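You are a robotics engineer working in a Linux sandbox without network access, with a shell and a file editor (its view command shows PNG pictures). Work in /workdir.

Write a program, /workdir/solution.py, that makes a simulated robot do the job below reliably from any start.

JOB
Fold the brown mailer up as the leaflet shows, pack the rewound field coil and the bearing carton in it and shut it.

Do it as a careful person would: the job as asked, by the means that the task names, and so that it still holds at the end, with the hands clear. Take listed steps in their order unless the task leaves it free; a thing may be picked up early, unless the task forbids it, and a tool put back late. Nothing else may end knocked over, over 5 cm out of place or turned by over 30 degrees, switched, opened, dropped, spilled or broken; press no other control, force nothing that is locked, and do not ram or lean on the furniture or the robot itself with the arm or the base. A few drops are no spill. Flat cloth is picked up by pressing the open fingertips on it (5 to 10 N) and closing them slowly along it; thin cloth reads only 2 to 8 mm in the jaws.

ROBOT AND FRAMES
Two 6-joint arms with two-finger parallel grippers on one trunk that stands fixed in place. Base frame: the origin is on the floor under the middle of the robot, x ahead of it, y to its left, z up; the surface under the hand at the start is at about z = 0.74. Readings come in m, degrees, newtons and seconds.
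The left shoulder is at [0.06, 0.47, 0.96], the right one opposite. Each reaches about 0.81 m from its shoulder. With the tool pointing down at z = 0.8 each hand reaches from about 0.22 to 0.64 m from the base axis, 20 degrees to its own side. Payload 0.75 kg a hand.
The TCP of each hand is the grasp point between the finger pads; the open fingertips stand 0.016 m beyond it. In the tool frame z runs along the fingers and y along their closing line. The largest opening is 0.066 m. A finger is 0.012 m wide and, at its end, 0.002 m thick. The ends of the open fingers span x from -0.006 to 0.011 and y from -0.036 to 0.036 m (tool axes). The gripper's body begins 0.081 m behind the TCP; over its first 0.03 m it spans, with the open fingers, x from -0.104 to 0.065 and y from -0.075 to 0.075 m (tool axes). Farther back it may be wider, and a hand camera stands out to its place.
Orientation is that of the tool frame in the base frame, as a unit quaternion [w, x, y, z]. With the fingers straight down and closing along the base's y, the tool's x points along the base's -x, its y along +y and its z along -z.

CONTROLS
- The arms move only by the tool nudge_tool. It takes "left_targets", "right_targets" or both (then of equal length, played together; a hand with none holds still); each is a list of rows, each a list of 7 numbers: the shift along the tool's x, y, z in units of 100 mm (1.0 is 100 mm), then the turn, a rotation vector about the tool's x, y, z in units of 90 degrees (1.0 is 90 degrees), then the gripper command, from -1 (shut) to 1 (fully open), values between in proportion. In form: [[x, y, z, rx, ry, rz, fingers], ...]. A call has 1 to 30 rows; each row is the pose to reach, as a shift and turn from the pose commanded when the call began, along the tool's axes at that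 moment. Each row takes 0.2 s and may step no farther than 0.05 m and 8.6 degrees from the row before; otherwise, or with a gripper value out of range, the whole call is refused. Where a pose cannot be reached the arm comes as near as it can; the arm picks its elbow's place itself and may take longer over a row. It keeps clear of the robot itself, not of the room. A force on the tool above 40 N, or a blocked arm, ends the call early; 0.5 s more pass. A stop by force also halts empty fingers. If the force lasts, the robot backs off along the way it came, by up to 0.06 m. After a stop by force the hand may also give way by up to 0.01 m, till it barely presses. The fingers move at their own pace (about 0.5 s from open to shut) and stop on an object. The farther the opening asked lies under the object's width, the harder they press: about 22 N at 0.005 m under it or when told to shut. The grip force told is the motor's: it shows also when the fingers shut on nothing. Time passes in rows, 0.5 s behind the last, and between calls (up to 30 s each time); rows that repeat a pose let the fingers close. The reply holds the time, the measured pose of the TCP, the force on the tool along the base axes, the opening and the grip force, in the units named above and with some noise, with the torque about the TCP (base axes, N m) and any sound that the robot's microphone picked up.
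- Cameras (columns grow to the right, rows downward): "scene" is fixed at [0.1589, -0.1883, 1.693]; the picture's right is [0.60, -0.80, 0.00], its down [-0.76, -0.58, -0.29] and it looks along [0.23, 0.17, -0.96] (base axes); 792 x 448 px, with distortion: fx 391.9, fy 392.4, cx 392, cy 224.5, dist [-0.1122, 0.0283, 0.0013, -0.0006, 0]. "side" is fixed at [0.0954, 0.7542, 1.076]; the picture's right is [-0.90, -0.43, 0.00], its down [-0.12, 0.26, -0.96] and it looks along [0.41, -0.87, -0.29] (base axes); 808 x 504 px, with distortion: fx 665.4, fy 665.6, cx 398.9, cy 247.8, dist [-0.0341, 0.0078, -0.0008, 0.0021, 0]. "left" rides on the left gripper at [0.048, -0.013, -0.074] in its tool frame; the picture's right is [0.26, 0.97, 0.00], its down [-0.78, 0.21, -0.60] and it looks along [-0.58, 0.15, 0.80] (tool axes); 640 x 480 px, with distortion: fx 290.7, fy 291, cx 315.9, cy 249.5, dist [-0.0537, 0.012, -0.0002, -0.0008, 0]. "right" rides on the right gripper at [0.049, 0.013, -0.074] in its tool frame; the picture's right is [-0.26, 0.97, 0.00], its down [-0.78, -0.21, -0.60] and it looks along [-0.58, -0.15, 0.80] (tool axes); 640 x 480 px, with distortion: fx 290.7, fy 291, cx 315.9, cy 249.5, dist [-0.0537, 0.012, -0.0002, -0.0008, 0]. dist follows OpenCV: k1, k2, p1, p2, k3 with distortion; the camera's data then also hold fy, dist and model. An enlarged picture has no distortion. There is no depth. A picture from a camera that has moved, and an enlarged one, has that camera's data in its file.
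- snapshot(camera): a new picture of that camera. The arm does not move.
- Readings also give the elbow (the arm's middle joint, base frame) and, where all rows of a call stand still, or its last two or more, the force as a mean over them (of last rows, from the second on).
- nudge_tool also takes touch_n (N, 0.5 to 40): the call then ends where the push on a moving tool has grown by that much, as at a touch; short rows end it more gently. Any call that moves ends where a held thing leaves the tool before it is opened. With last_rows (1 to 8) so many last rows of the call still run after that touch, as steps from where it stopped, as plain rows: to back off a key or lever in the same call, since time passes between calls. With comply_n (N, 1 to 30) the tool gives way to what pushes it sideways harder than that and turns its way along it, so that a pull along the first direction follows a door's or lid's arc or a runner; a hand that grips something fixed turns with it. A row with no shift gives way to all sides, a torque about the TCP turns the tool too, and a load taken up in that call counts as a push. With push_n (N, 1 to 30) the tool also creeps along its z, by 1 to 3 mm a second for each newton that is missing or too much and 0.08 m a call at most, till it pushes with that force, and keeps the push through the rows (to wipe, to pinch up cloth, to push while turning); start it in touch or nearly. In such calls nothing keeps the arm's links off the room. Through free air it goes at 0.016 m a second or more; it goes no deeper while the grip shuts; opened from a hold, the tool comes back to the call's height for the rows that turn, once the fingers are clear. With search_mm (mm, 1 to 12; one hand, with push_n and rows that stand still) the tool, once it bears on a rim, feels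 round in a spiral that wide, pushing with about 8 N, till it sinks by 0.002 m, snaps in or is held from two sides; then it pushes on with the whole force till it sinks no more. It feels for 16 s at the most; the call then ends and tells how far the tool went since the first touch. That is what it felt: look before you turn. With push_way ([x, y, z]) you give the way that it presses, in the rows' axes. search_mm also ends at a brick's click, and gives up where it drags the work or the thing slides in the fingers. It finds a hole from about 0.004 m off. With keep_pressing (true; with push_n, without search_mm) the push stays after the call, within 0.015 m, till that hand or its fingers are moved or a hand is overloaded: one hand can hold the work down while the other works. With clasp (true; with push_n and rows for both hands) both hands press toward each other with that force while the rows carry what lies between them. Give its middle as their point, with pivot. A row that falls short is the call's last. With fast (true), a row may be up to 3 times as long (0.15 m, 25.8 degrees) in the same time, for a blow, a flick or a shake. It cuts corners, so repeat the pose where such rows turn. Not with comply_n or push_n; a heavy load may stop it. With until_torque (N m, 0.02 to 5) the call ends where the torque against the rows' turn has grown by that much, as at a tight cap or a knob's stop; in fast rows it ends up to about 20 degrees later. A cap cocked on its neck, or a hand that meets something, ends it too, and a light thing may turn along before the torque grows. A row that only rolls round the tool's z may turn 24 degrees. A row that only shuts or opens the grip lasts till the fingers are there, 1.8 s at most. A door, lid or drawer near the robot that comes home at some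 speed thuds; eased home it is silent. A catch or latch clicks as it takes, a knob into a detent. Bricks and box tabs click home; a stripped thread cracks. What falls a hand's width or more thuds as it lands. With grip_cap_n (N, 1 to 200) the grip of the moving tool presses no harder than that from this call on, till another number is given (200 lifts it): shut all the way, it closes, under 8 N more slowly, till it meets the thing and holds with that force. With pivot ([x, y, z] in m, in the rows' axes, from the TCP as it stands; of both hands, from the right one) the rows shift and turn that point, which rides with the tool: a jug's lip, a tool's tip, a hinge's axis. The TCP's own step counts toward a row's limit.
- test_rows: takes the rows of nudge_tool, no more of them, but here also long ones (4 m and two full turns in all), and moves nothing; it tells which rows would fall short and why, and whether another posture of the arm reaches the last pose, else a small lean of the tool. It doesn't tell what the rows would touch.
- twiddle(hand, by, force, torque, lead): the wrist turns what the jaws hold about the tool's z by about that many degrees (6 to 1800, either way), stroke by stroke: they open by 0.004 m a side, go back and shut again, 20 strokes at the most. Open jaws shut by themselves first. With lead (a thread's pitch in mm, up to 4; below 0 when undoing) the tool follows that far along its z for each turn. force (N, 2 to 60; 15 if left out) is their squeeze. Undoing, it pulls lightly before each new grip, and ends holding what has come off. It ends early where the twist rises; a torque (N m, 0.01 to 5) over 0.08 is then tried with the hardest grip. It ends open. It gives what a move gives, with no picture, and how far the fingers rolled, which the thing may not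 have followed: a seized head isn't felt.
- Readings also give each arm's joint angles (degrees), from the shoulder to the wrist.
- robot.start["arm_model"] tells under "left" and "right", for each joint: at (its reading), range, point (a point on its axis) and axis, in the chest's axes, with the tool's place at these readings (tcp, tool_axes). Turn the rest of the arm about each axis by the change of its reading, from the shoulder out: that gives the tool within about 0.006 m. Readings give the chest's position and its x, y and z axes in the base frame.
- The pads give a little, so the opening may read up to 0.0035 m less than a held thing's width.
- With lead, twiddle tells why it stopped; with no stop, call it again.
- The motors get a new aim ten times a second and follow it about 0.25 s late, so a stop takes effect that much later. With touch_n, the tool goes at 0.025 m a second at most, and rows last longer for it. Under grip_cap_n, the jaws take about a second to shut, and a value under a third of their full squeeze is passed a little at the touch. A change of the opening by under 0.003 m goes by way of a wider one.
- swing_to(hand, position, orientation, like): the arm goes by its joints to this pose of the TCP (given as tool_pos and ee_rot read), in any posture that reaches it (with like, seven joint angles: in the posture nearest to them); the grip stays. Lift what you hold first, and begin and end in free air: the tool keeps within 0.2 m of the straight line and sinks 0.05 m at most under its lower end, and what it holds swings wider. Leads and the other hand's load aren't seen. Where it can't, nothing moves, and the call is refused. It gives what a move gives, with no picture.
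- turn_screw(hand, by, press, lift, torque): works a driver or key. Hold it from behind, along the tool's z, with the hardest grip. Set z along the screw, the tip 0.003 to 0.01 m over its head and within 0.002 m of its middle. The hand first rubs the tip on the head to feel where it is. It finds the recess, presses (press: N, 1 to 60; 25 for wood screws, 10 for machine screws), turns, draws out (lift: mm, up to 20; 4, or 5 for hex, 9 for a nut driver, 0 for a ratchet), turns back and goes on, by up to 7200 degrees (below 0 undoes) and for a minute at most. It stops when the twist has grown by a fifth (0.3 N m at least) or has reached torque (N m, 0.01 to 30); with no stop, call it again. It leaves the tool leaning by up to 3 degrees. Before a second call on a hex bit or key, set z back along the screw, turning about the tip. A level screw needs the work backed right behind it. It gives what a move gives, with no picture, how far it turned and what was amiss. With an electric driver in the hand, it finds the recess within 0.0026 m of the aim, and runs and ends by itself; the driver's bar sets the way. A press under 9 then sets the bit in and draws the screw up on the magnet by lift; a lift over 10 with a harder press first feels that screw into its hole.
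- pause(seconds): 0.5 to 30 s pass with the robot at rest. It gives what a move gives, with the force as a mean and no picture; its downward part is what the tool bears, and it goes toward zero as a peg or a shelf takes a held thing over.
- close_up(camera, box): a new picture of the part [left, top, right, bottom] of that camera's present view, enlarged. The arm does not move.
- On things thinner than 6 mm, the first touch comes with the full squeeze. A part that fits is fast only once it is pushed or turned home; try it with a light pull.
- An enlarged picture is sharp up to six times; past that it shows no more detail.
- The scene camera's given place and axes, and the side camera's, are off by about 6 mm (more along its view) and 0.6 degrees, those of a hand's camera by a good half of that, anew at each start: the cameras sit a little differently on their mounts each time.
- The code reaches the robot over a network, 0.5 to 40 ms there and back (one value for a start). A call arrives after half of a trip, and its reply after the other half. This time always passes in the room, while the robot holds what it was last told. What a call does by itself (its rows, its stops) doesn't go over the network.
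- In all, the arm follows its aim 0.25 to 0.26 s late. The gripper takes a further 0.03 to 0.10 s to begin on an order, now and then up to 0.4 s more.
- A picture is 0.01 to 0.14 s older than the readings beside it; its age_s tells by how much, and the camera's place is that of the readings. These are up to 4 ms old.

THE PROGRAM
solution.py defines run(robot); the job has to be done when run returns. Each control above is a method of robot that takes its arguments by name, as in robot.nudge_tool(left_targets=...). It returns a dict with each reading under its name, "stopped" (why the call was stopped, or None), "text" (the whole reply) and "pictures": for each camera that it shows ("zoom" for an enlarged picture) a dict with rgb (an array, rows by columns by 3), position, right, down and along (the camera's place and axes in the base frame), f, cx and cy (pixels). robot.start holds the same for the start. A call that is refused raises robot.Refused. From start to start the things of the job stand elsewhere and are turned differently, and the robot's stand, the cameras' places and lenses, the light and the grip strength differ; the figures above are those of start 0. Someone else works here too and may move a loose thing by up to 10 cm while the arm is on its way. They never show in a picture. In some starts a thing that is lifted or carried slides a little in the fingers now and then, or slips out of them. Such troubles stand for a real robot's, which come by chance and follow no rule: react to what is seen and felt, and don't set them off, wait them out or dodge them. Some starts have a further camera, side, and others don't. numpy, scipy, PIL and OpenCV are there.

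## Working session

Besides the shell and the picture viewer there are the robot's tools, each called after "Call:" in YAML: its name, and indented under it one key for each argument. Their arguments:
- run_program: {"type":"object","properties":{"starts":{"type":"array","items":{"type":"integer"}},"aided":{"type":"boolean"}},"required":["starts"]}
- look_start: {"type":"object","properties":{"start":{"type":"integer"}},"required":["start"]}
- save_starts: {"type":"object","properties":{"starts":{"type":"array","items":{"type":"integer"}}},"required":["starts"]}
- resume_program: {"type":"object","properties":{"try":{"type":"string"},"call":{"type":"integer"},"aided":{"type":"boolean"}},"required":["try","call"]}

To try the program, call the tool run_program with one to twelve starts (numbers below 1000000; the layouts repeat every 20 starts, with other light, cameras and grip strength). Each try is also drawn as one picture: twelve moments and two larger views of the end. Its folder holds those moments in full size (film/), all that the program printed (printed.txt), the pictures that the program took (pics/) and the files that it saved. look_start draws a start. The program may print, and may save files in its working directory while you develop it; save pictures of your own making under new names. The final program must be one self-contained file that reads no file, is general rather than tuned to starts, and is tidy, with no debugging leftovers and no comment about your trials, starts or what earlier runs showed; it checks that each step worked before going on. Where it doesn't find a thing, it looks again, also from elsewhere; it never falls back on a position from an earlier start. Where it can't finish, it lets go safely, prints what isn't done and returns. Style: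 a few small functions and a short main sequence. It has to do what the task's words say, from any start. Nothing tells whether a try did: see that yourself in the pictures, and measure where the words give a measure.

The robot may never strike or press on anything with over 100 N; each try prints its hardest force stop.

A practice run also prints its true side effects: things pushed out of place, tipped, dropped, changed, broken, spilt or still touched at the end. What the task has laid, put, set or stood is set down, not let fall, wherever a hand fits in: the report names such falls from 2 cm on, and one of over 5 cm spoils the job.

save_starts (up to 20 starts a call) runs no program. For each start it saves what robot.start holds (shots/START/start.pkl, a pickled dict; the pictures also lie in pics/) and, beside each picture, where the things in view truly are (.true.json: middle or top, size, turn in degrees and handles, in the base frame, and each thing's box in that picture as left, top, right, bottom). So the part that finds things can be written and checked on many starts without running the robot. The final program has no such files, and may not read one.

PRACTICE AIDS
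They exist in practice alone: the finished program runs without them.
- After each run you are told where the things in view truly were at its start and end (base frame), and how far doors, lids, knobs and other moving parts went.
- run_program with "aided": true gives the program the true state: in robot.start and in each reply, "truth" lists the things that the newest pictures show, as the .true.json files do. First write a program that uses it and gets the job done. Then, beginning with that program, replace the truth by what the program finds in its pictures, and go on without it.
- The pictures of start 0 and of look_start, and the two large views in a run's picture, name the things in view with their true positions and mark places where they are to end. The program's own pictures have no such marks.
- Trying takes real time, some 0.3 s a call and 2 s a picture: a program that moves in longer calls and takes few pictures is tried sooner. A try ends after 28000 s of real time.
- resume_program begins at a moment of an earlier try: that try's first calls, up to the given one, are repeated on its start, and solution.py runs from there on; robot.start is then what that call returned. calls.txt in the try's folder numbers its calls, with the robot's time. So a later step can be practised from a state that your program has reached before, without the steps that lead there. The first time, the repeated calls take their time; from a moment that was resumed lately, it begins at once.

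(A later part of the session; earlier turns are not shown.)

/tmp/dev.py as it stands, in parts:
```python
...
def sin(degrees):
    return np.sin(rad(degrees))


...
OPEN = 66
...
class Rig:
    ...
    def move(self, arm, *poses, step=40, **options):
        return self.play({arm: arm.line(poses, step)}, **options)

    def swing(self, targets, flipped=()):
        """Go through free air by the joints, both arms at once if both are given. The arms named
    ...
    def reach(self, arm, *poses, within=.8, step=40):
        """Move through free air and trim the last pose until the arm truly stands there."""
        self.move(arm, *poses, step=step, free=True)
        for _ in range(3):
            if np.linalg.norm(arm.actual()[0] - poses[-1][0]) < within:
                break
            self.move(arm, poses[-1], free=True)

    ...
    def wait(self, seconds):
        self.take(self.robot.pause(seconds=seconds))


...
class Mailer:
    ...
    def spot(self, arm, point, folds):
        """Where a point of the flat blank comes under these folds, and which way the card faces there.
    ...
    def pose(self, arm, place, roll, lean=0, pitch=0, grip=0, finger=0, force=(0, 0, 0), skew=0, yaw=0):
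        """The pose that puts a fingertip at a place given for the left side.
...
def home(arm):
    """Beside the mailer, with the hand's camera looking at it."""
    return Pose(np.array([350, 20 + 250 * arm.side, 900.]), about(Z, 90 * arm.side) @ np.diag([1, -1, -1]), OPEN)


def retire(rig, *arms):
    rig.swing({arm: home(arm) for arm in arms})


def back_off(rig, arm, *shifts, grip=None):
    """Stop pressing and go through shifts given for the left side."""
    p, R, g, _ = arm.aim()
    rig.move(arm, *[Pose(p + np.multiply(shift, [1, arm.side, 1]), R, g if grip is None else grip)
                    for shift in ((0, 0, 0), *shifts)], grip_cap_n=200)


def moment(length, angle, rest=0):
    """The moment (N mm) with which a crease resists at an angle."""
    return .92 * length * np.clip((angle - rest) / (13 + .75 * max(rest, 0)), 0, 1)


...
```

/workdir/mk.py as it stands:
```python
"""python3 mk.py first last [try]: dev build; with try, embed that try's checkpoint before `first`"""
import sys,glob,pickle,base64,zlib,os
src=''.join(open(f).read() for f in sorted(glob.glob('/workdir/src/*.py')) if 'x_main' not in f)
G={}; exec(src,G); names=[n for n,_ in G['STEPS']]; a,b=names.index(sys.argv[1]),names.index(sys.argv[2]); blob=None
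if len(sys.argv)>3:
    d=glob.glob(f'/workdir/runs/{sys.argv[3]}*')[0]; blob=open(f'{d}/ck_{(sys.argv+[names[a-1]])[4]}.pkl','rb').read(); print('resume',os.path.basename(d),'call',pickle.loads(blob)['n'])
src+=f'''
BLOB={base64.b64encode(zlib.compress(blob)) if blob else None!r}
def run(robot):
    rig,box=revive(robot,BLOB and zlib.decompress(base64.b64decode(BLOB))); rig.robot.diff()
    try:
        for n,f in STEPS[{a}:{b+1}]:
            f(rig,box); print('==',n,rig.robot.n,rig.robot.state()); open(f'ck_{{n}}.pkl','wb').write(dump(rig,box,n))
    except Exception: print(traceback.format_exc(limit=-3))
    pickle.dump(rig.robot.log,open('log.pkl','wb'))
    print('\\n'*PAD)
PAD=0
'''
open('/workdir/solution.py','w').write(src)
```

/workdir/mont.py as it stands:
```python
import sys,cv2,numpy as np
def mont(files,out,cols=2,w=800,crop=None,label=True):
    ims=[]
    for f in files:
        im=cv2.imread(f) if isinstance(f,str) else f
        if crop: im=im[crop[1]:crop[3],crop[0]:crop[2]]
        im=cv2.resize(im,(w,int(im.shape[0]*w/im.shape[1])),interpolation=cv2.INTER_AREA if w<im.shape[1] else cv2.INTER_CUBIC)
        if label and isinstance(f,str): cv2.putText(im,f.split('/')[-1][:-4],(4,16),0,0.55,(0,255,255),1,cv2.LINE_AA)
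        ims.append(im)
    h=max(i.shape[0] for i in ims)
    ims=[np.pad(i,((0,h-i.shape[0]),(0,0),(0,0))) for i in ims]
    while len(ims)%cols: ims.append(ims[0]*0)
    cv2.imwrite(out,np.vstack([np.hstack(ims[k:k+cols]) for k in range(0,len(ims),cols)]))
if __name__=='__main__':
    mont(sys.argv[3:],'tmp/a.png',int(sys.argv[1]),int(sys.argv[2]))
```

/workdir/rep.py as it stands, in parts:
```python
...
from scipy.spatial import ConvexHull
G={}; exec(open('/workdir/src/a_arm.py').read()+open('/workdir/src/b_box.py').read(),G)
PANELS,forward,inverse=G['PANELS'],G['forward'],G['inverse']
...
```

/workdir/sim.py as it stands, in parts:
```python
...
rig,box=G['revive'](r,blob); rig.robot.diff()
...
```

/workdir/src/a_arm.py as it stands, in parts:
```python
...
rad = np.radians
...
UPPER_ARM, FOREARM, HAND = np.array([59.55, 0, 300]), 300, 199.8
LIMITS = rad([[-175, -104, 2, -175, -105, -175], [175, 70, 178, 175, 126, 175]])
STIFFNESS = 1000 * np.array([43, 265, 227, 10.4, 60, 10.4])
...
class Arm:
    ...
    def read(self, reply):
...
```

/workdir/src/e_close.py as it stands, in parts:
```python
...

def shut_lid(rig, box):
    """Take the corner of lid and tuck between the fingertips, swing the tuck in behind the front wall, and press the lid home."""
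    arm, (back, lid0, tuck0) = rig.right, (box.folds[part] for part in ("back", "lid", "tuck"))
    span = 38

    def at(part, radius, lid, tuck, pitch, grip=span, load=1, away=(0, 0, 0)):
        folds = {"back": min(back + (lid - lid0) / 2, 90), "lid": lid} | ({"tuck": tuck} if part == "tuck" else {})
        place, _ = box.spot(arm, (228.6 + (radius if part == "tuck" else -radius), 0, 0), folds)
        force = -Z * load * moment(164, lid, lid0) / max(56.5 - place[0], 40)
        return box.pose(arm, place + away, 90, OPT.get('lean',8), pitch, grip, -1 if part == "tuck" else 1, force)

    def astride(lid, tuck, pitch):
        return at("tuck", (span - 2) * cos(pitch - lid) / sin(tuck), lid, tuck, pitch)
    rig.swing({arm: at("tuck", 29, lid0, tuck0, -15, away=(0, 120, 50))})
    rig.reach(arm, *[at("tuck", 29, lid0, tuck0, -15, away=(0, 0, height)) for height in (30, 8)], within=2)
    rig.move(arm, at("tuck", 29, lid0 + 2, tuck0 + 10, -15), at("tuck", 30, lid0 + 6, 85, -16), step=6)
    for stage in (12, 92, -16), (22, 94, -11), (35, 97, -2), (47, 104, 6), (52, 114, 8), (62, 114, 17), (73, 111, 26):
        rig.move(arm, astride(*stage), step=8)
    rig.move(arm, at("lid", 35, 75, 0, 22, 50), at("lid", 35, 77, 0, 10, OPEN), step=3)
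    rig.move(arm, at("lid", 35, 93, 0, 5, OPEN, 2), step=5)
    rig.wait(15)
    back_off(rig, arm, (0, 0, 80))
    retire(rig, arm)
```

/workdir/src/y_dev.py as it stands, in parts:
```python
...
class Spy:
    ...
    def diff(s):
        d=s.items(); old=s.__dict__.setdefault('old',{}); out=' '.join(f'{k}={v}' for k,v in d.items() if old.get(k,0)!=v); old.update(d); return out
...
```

View /workdir/tmp/a.png

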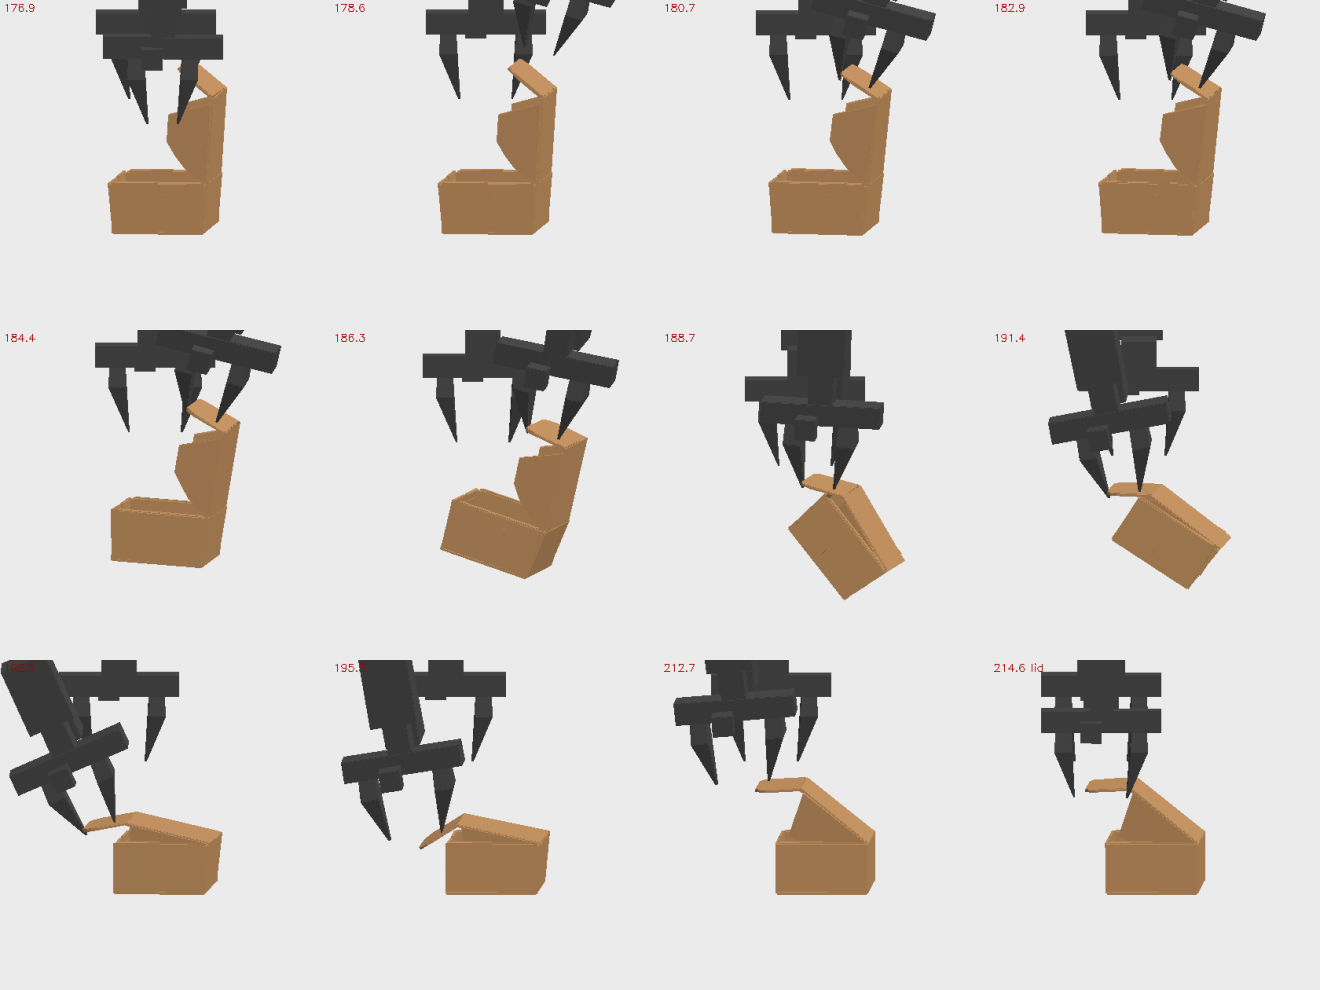

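```bash
cd /workdir; python3 - <<'E'
s=open('src/a_arm.py').read()
s=s.replace("LIMITS = rad([[-175, -104, 2,","LIMITS = rad([[-175, -104, 18,")
open('src/a_arm.py','w').write(s)
s=open('src/e_close.py').read()
s=s.replace("arm, (back, lid0, tuck0) = rig.right,","arm, (back, lid0, tuck0) = rig.left,").replace("OPT.get('lean',8)","np.interp(pitch, [-16, 10, 26], [20, 8, 4])")
open('src/e_close.py','w').write(s)
E
time python3 sim.py lid lid film=2 "views=((90,5),)" 2>&1 | tail -42
```

```text
93 t178 L6 tip(65,120,237.8) e(0.0,0.1,-0.0) op38.0 | 
94 t180 L6 tip(63,-2,195.7) e(-1.8,-1.6,-0.2) op38.0 | 
95 t181 L2 tip(65,0,195.9) e(0.4,0.4,0.0) op38.0 | 
96 t183 L7 tip(37,1,171.9) e(0.8,1.0,2.8) op38.2 | B=88 L=7 T=83
97 t184 L3 tip(21,1,162.0) e(0.4,1.0,2.2) op38.2 | B=91 L=11 T=91
98 t185 L3 tip(6,1,152.0) e(-0.5,0.7,1.8) op38.3 | L=21 T=93
99 t186 L3 tip(-10,1,140.3) e(0.0,0.7,5.4) op38.8 | L=32 T=92
100 t187 L3 tip(-25,-4,119.2) e(-5.6,-3.8,2.1) op38.7 | L=50 T=81 at=(367,27,0,h-6,t0)
101 t188 L2 tip(-26,-5,108.4) e(-7.3,-5.1,1.3) op38.5 | L=58 T=73 at=(373,25,0,h-6,t0)
102 t189 L3 tip(-31,-5,93.4) e(-5.9,-4.6,-0.1) op38.0 | L=68 T=69 at=(375,25,0,h-6,t0)
103 t190 L3 tip(-35,-4,78.3) e(-4.4,-3.7,-0.0) op38.0 | L=77 T=66 at=(376,25,0,h-6,t0)
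104 t192 L6 tip(-45,0,77.8) e(2.6,0.1,0.8) op66.1 | T=56 at=(375,28,0,h-7,t0)
105 t193 L4 tip(-46,0,67.0) e(4.0,0.1,7.8) op65.9 | B=90 L=88 T=20 at=(374,28,0,h-7,t0)
106 t208 | B=89 L=89 T=13
107 t210 L4 tip(-50,0,139.3) e(0.9,0.5,0.0) op66.0 | B=91 L=53 T=27 at=(372,30,0,h-7,t0)
108 t212 L8 tip(-37,239,144.7) e(0.2,0.4,-0.0) op66.0 | B=86 L=52 at=(373,33,0,h-10,t0)
== lid 35s q4>42 F=85 B=86 L=52 T=27 lfe=90 lbe=90 lw=95 lo=90 lt=89 li=90 rfe=90 rbe=90 rw=95 ro=90 rt=89 ri=90 at=(373,33,0,h-10,t0) 
    L-f-1 / tuck 4.2; L-f1 / lid 12.4 
    near: 
real	0m33.192s
user	0m32.234s
sys	0m0.274s
```

View /workdir/tmp/a.png

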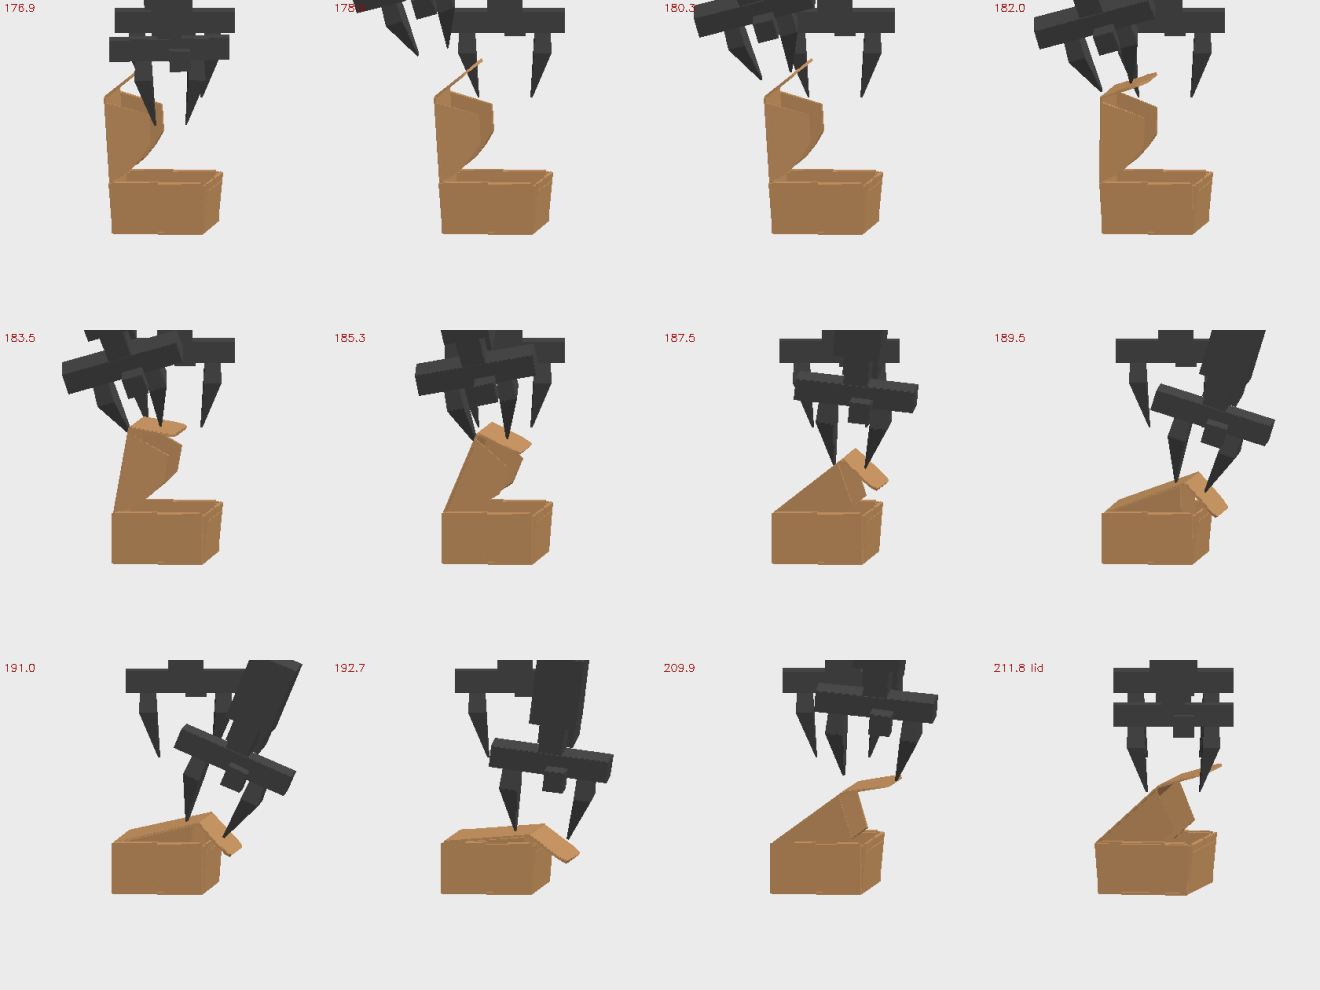

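```bash
cd /workdir; python3 - <<'E'
s=open('src/e_close.py').read()
a=s.index('def shut_lid')
s=s[:a]+'''def shut_lid(rig, box):
    """Bring the lid down by its tuck, squeeze their corner till the tuck clears the front wall, and press the lid home."""
    arm, (back, lid0, tuck0) = rig.left, (box.folds[part] for part in ("back", "lid", "tuck"))

    def spots(lid, tuck):
        folds = {"back": min(back + (lid - lid0) / 2, 90), "lid": lid}
        return box.spot(arm, (255.6, 0, 0), folds | {"tuck": tuck})[0], box.spot(arm, (193.6, 0, 0), folds)[0]

    def at(finger, lid, tuck, pitch, grip, away=(0, 0, 0)):
        place, lean = spots(lid, tuck)[finger > 0], np.interp(pitch, [-17, 10, 26], [20, 8, 4])
        force = -Z * moment(164, lid, lid0) / max(56.5 - place[0], 40)
        return box.pose(arm, place + 5 * sin(lean) * Z + away, 90, lean, pitch, grip, finger, force)

    def astride(lid, tuck):
        du, _, dz = np.diff(spots(lid, tuck), axis=0)[0]
        return at(-1, lid, tuck, np.degrees(np.arctan2(dz, du)), np.hypot(du, dz))
    rig.swing({arm: at(-1, lid0, tuck0, -17, 50, (0, 120, 50))})
    rig.reach(arm, *[at(-1, lid0, tuck0, -17, 50, height * Z) for height in (30, 8)], within=2)
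    rig.move(arm, *[at(-1, *stage, -17, 50) for stage in ((lid0 + 2, tuck0 + 10), (lid0 + 6, 85), (12, 92), (22, 93), (34, 93))], step=7)
    for stage in (36, 94), (42, 105), (48, 117), (62, 117), (73, 117):
        rig.move(arm, astride(*stage), step=6)
    rig.move(arm, at(1, 75, 0, 22, 50), at(1, 77, 0, 10, OPEN), step=3)
    rig.move(arm, at(1, 93, 0, 5, OPEN), step=5)
    rig.wait(15)
    back_off(rig, arm, (0, 0, 80))
    retire(rig, arm)
'''
open('src/e_close.py','w').write(s)
E
(python3 sim.py lid lid film=2 "views=((90,5),)" 2>&1 | tail -22) ; python3 sim.py lid lid mu=.7 tag='"b"' frm='"a"' 2>&1 | tail -19
```

```text
Traceback (most recent call last):
  File "/tmp/dev.py", line 256, in reach
    self.move(arm, *poses, step=step, free=True)
    ~~~~~~~~~^^^^^^^^^^^^^^^^^^^^^^^^^^^^^^^^^^^
  File "/tmp/dev.py", line 241, in move
    return self.play({arm: arm.line(poses, step)}, **options)
                           ~~~~~~~~^^^^^^^^^^^^^
  File "/tmp/dev.py", line 175, in line
    q = self.joints((p0 + (p - p0) * t, R0 @ turn(w * t)), q)
  File "/tmp/dev.py", line 159, in joints
    raise Trouble(f"a place is out of the {self.name} arm's reach")
Trouble: a place is out of the left arm's reach
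93 t179 L7 tip(72,120,235.9) e(0.1,0.3,-0.0) op50.0 | 
{}
Traceback (most recent call last):
  File "/tmp/dev.py", line 256, in reach
    self.move(arm, *poses, step=step, free=True)
    ~~~~~~~~~^^^^^^^^^^^^^^^^^^^^^^^^^^^^^^^^^^^
  File "/tmp/dev.py", line 241, in move
    return self.play({arm: arm.line(poses, step)}, **options)
                           ~~~~~~~~^^^^^^^^^^^^^
  File "/tmp/dev.py", line 175, in line
    q = self.joints((p0 + (p - p0) * t, R0 @ turn(w * t)), q)
  File "/tmp/dev.py", line 159, in joints
    raise Trouble(f"a place is out of the {self.name} arm's reach")
Trouble: a place is out of the left arm's reach
93 t179 L7 tip(72,120,235.9) e(0.1,0.3,-0.0) op50.0 | 
{}
```

```bash
cd /workdir; sed -i 's/(255.6, 0, 0)/(255.6, 20, 0)/; s/(193.6, 0, 0)/(193.6, 20, 0)/; s/\[-17, 10, 26\], \[20, 8, 4\]/[-17, 10, 26], [27, 10, 4]/' src/e_close.py
(python3 sim.py lid lid mu=.7 tag='"b"' frm='"a"' > tmp/o2.txt 2>&1 &) ; python3 sim.py lid lid film=2 "views=((90,5),)" 2>&1 | tail -22; sleep 3; tail -19 tmp/o2.txt
```

```text
93 t178 L6 tip(72,141,236.5) e(0.3,0.7,-0.0) op50.0 | 
94 t180 L6 tip(70,18,204.8) e(-1.9,-2.2,10.3) op50.0 | 
95 t181 L2 tip(72,20,192.9) e(0.2,0.3,-1.5) op50.0 | 
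96 t185 L17 tip(-6,20,131.9) e(-2.3,-0.4,-3.0) op50.5 | B=91 L=35 T=91 at=(363,30,0,h-7,t0)
97 t186 L1 tip(-7,20,129.4) e(0.7,0.1,-3.7) op45.9 | L=36 T=100 at=(361,31,0,h-7,t0)
98 t186 L2 tip(-15,21,119.8) e(-2.4,0.4,-4.0) op41.7 | L=43 T=109 at=(360,32,0,h-7,t0)
99 t187 L2 tip(-20,20,110.2) e(-4.0,-0.5,-4.4) op36.6 | L=50 T=119 lw=94 rw=94 at=(359,31,0,h-7,t0)
100 t189 L5 tip(-29,20,92.3) e(-3.6,-0.4,-2.9) op36.6 | L=63 T=116 at=(360,31,0,h-7,t0)
101 t190 L4 tip(-32,19,77.9) e(-2.8,-0.6,-1.0) op36.7 | L=73 T=111 at=(362,30,0,h-7,t0)
102 t192 L6 tip(-44,21,77.0) e(3.9,0.5,-0.8) op66.1 | L=76 T=98 at=(367,30,0,h-8,t0)
103 t193 L4 tip(-46,21,61.6) e(4.1,0.6,1.2) op66.1 | L=91 T=88
104 t208 | at=(366,30,0,h-8,t0)
105 t210 L4 tip(-50,21,136.8) e(0.1,0.5,-3.6) op66.0 | at=(365,31,0,h-8,t0)
106 t211 L7 tip(-38,239,143.5) e(-0.1,0.4,-1.2) op66.0 | 
== lid 35s q4>38 F=85 B=91 L=91 T=88 lfe=90 lbe=90 lw=94 lo=90 lt=89 li=90 rfe=90 rbe=90 rw=94 ro=90 rt=89 ri=90 at=(365,31,0,h-8,t0) 
    L-f-1 / tuck 6.0; L-f1 / lid 4.9; front l / L-f-1 7.8 
    near: 
93 t178 L6 tip(72,141,236.5) e(0.3,0.7,-0.0) op50.0 | 
94 t180 L6 tip(70,18,204.8) e(-1.9,-2.2,10.3) op50.0 | 
95 t181 L2 tip(72,20,192.9) e(0.2,0.3,-1.5) op50.0 | 
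96 t185 L17 tip(-7,19,131.3) e(-3.6,-1.1,-3.6) op50.2 | B=91 L=37 T=87 at=(364,30,0,h-7,t0)
97 t186 L1 tip(-10,19,129.9) e(-2.1,-1.0,-3.2) op45.4 | L=39 T=88
98 t186 L2 tip(-18,17,120.2) e(-5.7,-2.8,-3.6) op41.1 | L=49 T=86 at=(367,28,0,h-7,t0)
99 t187 L2 tip(-23,16,110.1) e(-7.2,-3.6,-4.5) op35.8 | L=59 T=73 at=(374,26,0,h-8,t0)
100 t189 L5 tip(-31,17,92.1) e(-5.7,-3.1,-3.1) op35.7 | L=70 T=68 at=(375,26,0,h-8,t0)
101 t190 L4 tip(-34,17,77.9) e(-5.0,-2.7,-1.0) op35.6 | L=78 T=67
102 t192 L6 tip(-46,21,75.1) e(2.3,1.0,-2.7) op66.1 | L=79 T=55 at=(374,28,0,h-8,t0)
103 t193 L4 tip(-46,21,67.9) e(4.5,0.9,7.5) op65.8 | B=90 L=87 T=25
104 t208 | B=89 L=89 T=13 lo=89 at=(374,27,0,h-9,t0)
105 t210 L4 tip(-50,21,136.8) e(0.2,0.6,-3.6) op66.0 | B=91 L=52 T=27 at=(372,28,0,h-9,t0)
106 t211 L7 tip(-38,239,143.5) e(-0.1,0.4,-1.2) op66.0 | B=89 at=(372,29,0,h-9,t0)
== lid 35s q4>38 F=85 B=89 L=52 T=27 lfe=90 lbe=90 lw=95 lo=89 lt=89 li=90 rfe=90 rbe=90 rw=95 ro=90 rt=89 ri=90 at=(372,29,0,h-9,t0) 
    L-f-1 / tuck 5.5; L-f1 / lid 11.6 
    near: 
```

```bash
cd /workdir; sed -i 's/(62, 117), (73, 117):/(60, 117), (69, 117):/; s/at(1, 75, 0, 22, 50), at(1, 77, 0, 10, OPEN)/at(1, 71, 0, 17, 50), at(1, 74, 0, 8, OPEN)/' src/e_close.py; python3 mk.py lid lid 040 wingL
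```

```text
resume 040_start0 call 350
```

Call:
resume_program:
  try: "040_start0"
  call: 350
  aided: true

```text
start 0: the program ran to its end; ended at 687 s after 15 calls; force stops 0; side effects: none; picture: runs/043_start0/film.png
truly, at the start (base frame, m): brown mailer middle [0.349, 0.038, 0.741], turned -70.0 degrees; rewound field coil middle [0.471, -0.202, 0.748], turned -18.0 degrees; brown mailer inside top [0.353, 0.039, 0.743], turned -70.0 degrees; bearing carton middle [0.356, -0.248, 0.748], turned -115.0 degrees; brown mailer right inner wall middle [0.417, -0.144, 0.741], turned to 0.0 degrees (shut 90.0, open 0.0); brown mailer right wall top middle [0.405, -0.112, 0.741], turned to 0.0 degrees (shut 90.0, open 0.0); brown mailer right front ear middle [0.308, -0.1, 0.741], turned to -0.0 degrees (shut 90.0, open 0.0); brown mailer right outer wall middle [0.393, -0.08, 0.741], turned to -0.0 degrees (shut 90.0, open 0.0); brown mailer left outer wall middle [0.306, 0.155, 0.741], turned to -0.0 degrees (shut 90.0, open 0.0); brown mailer left back ear middle [0.391, 0.176, 0.741], turned to 0.0 degrees (shut 90.0, open 0.0); brown mailer left wall top middle [0.294, 0.188, 0.741], turned to 0.0 degrees (shut 90.0, open 0.0); brown mailer back wall middle [0.432, 0.068, 0.741], turned to -0.0 degrees (shut 90.0, open 0.0); brown mailer left front ear middle [0.228, 0.115, 0.741], turned to -0.0 degrees (shut 90.0, open 0.0); brown mailer front wall middle [0.267, 0.007, 0.741], turned to 0.0 degrees (shut 90.0, open 0.0); brown mailer left inner wall middle [0.282, 0.22, 0.741], turned to 0.0 degrees (shut 90.0, open 0.0); brown mailer right back ear middle [0.47, -0.04, 0.741], turned to 0.0 degrees (shut 90.0, open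 0.0)
truly, at the end (base frame, m): brown mailer middle [0.328, 0.045, 0.741], turned -89.0 degrees; rewound field coil middle [0.34, 0.082, 0.751], turned -2.0 degrees; brown mailer inside top [0.332, 0.045, 0.743], turned -89.0 degrees; bearing carton middle [0.339, 0.017, 0.751], turned 1.0 degrees; brown mailer left lid wing middle [0.33, 0.127, 0.835], turned to 90.9 degrees (shut 90.0, open 0.0); yellow pilot lamp middle [0.37, 0.351, 0.763], turned -90.0 degrees; red link plug middle [0.31, 0.349, 0.762], turned -90.0 degrees; brown mailer left wall top middle [0.326, 0.135, 0.805], turned to 82.6 degrees (shut 90.0, open 0.0); red pilot lamp middle [0.37, 0.395, 0.763], turned -90.0 degrees; brown mailer left outer wall middle [0.326, 0.139, 0.773], turned to 89.6 degrees (shut 90.0, open 0.0); blue link plug middle [0.31, 0.395, 0.762], turned -90.0 degrees; brown mailer left inner wall middle [0.326, 0.132, 0.774], turned to 96.6 degrees (shut 90.0, open 0.0); brown mailer left front ear middle [0.292, 0.134, 0.774], turned to 89.5 degrees (shut 90.0, open 0.0); lamp block middle [0.34, 0.395, 0.747], turned -90.0 degrees; brown mailer right lid wing middle [0.334, -0.035, 0.835], turned to 93.1 degrees (shut 90.0, open 0.0); brown mailer right wall top middle [0.33, -0.045, 0.805], turned to 88.8 degrees (shut 90.0, open 0.0)
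truly, parts that move: brown mailer right inner wall turns from 90 (shut) to 0 (open) degrees: 0 at the start, 0 to 90.5 on the way, 90.5 at the end; brown mailer right wall top turns from 90 (shut) to 0 (open) degrees: 0 at the start, 0 to 89 on the way, 88.8 at the end; brown mailer right front ear turns from 90 (shut) to 0 (open) degrees: -0 at the start, -0 to 89.5 on the way, 89.5 at the end; brown mailer right outer wall turns from 90 (shut) to 0 (open) degrees: -0 at the start, -0 to 89.5 on the way, 89.5 at the end; brown mailer left outer wall turns from 90 (shut) to 0 (open) degrees: -0 at the start, -0 to 89.6 on the way, 89.6 at the end; brown mailer left back ear turns from 90 (shut) to 0 (open) degrees: 0 at the start, 0 to 89.5 on the way, 89.5 at the end; brown mailer left wall top turns from 90 (shut) to 0 (open) degrees: 0 at the start, 0 to 82.9 on the way, 82.6 at the end; brown mailer back wall turns from 90 (shut) to 0 (open) degrees: -0 at the start, -0 to 91.2 on the way, 91.2 at the end
inferred {'front': 86, 'back': 88, 'right outer': 90}
353 t651 L6 tip(68,141,234.4) e(-1.5,1.4,-1.0) op50.2 | L=-1 T=57 rfe=90 rbe=90 ro=90 ri=90 at=(351,40,0,h2,t0)
354 t653 L6 tip(70,21,193.8) e(0.8,0.8,0.4) op50.2 | B=90
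355 t657 L16 tip(5,24,137.1) e(7.3,4.4,2.3) op51.0 | F=86 B=91 L=23 T=106 li=97
STOP 356 stopped in row 1 (left hand): the held thing left the tool; the commanded pose is now the measured one []
356 t658 L1 tip(2,24,136.8) e(9.4,4.7,3.6) op44.3 | L=25 T=112 at=(348,40,0,h3,t0)
357 t660 L4 tip(-6,21,132.4) e(6.0,1.2,8.6) op38.6 | L=27 T=122 at=(343,39,0,h4,t0)
STOP 358 stopped in row 2 (left hand): the held thing left the tool; the commanded pose is now the measured one []
358 t660 L2 tip(-9,19,127.7) e(7.9,0.4,13.0) op39.9 | L=28 T=125 at=(340,37,0,h4,t0)
359 t663 L6 tip(-19,18,109.6) e(4.5,-1.7,11.5) op37.7 | L=39 T=135 at=(337,38,0,h4,t0)
360 t665 L3 tip(-25,18,96.4) e(3.3,-2.1,11.6) op33.7 | L=51 T=141 at=(336,38,0,h5,t0)
361 t666 L6 tip(-38,18,95.2) e(8.4,-1.5,12.4) op65.8 | T=105 at=(333,38,0,h5,t0)
362 t668 L5 tip(-39,13,88.5) e(11.1,-6.3,28.1) op65.8 | F=85 L=60 T=100 at=(335,35,0,h5,t0)
363 t683 | 
364 t685 L4 tip(-48,20,148.6) e(2.3,0.7,8.2) op65.7 | L=35 T=78 at=(328,41,0,h4,t0)
365 t687 L7 tip(10,233,152.1) e(2.8,1.3,7.4) op65.7 | at=(328,45,0,h1,t0)
== lid 365 lfe=90 lw=91 lo=90 lt=83 li=97 rw=93 rt=89 at=(328,45,0,h1,t0)
```

```bash
cd /workdir; ls; ls src runs | tail -40; wc -l src/*.py
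```

```text
__pycache__
kin.py
last.sh
mk.py
mont.py
old
pics
rep.py
runs
shots
sim.py
solution.py
src
start0
tmp
vis0.py
012_start0
013_start0
014_start0
015_start0
016_start0
017_start0
018_start0
019_start0
020_start0
021_start0
022_start0
023_start0
024_start0
025_start0
026_start0
027_start0
028_start0
029_start0
030_start0
031_start0
032_start0
033_start0
034_start0
035_start0
036_start0
037_start0
038_start0
039_start0
040_start0
041_start0
042_start0
043_start0

src:
a_arm.py
b_box.py
d_ops.py
e_close.py
y_dev.py
z_steps.py
  278 src/a_arm.py
   86 src/b_box.py
  282 src/d_ops.py
  113 src/e_close.py
   70 src/y_dev.py
   26 src/z_steps.py
  855 total
```

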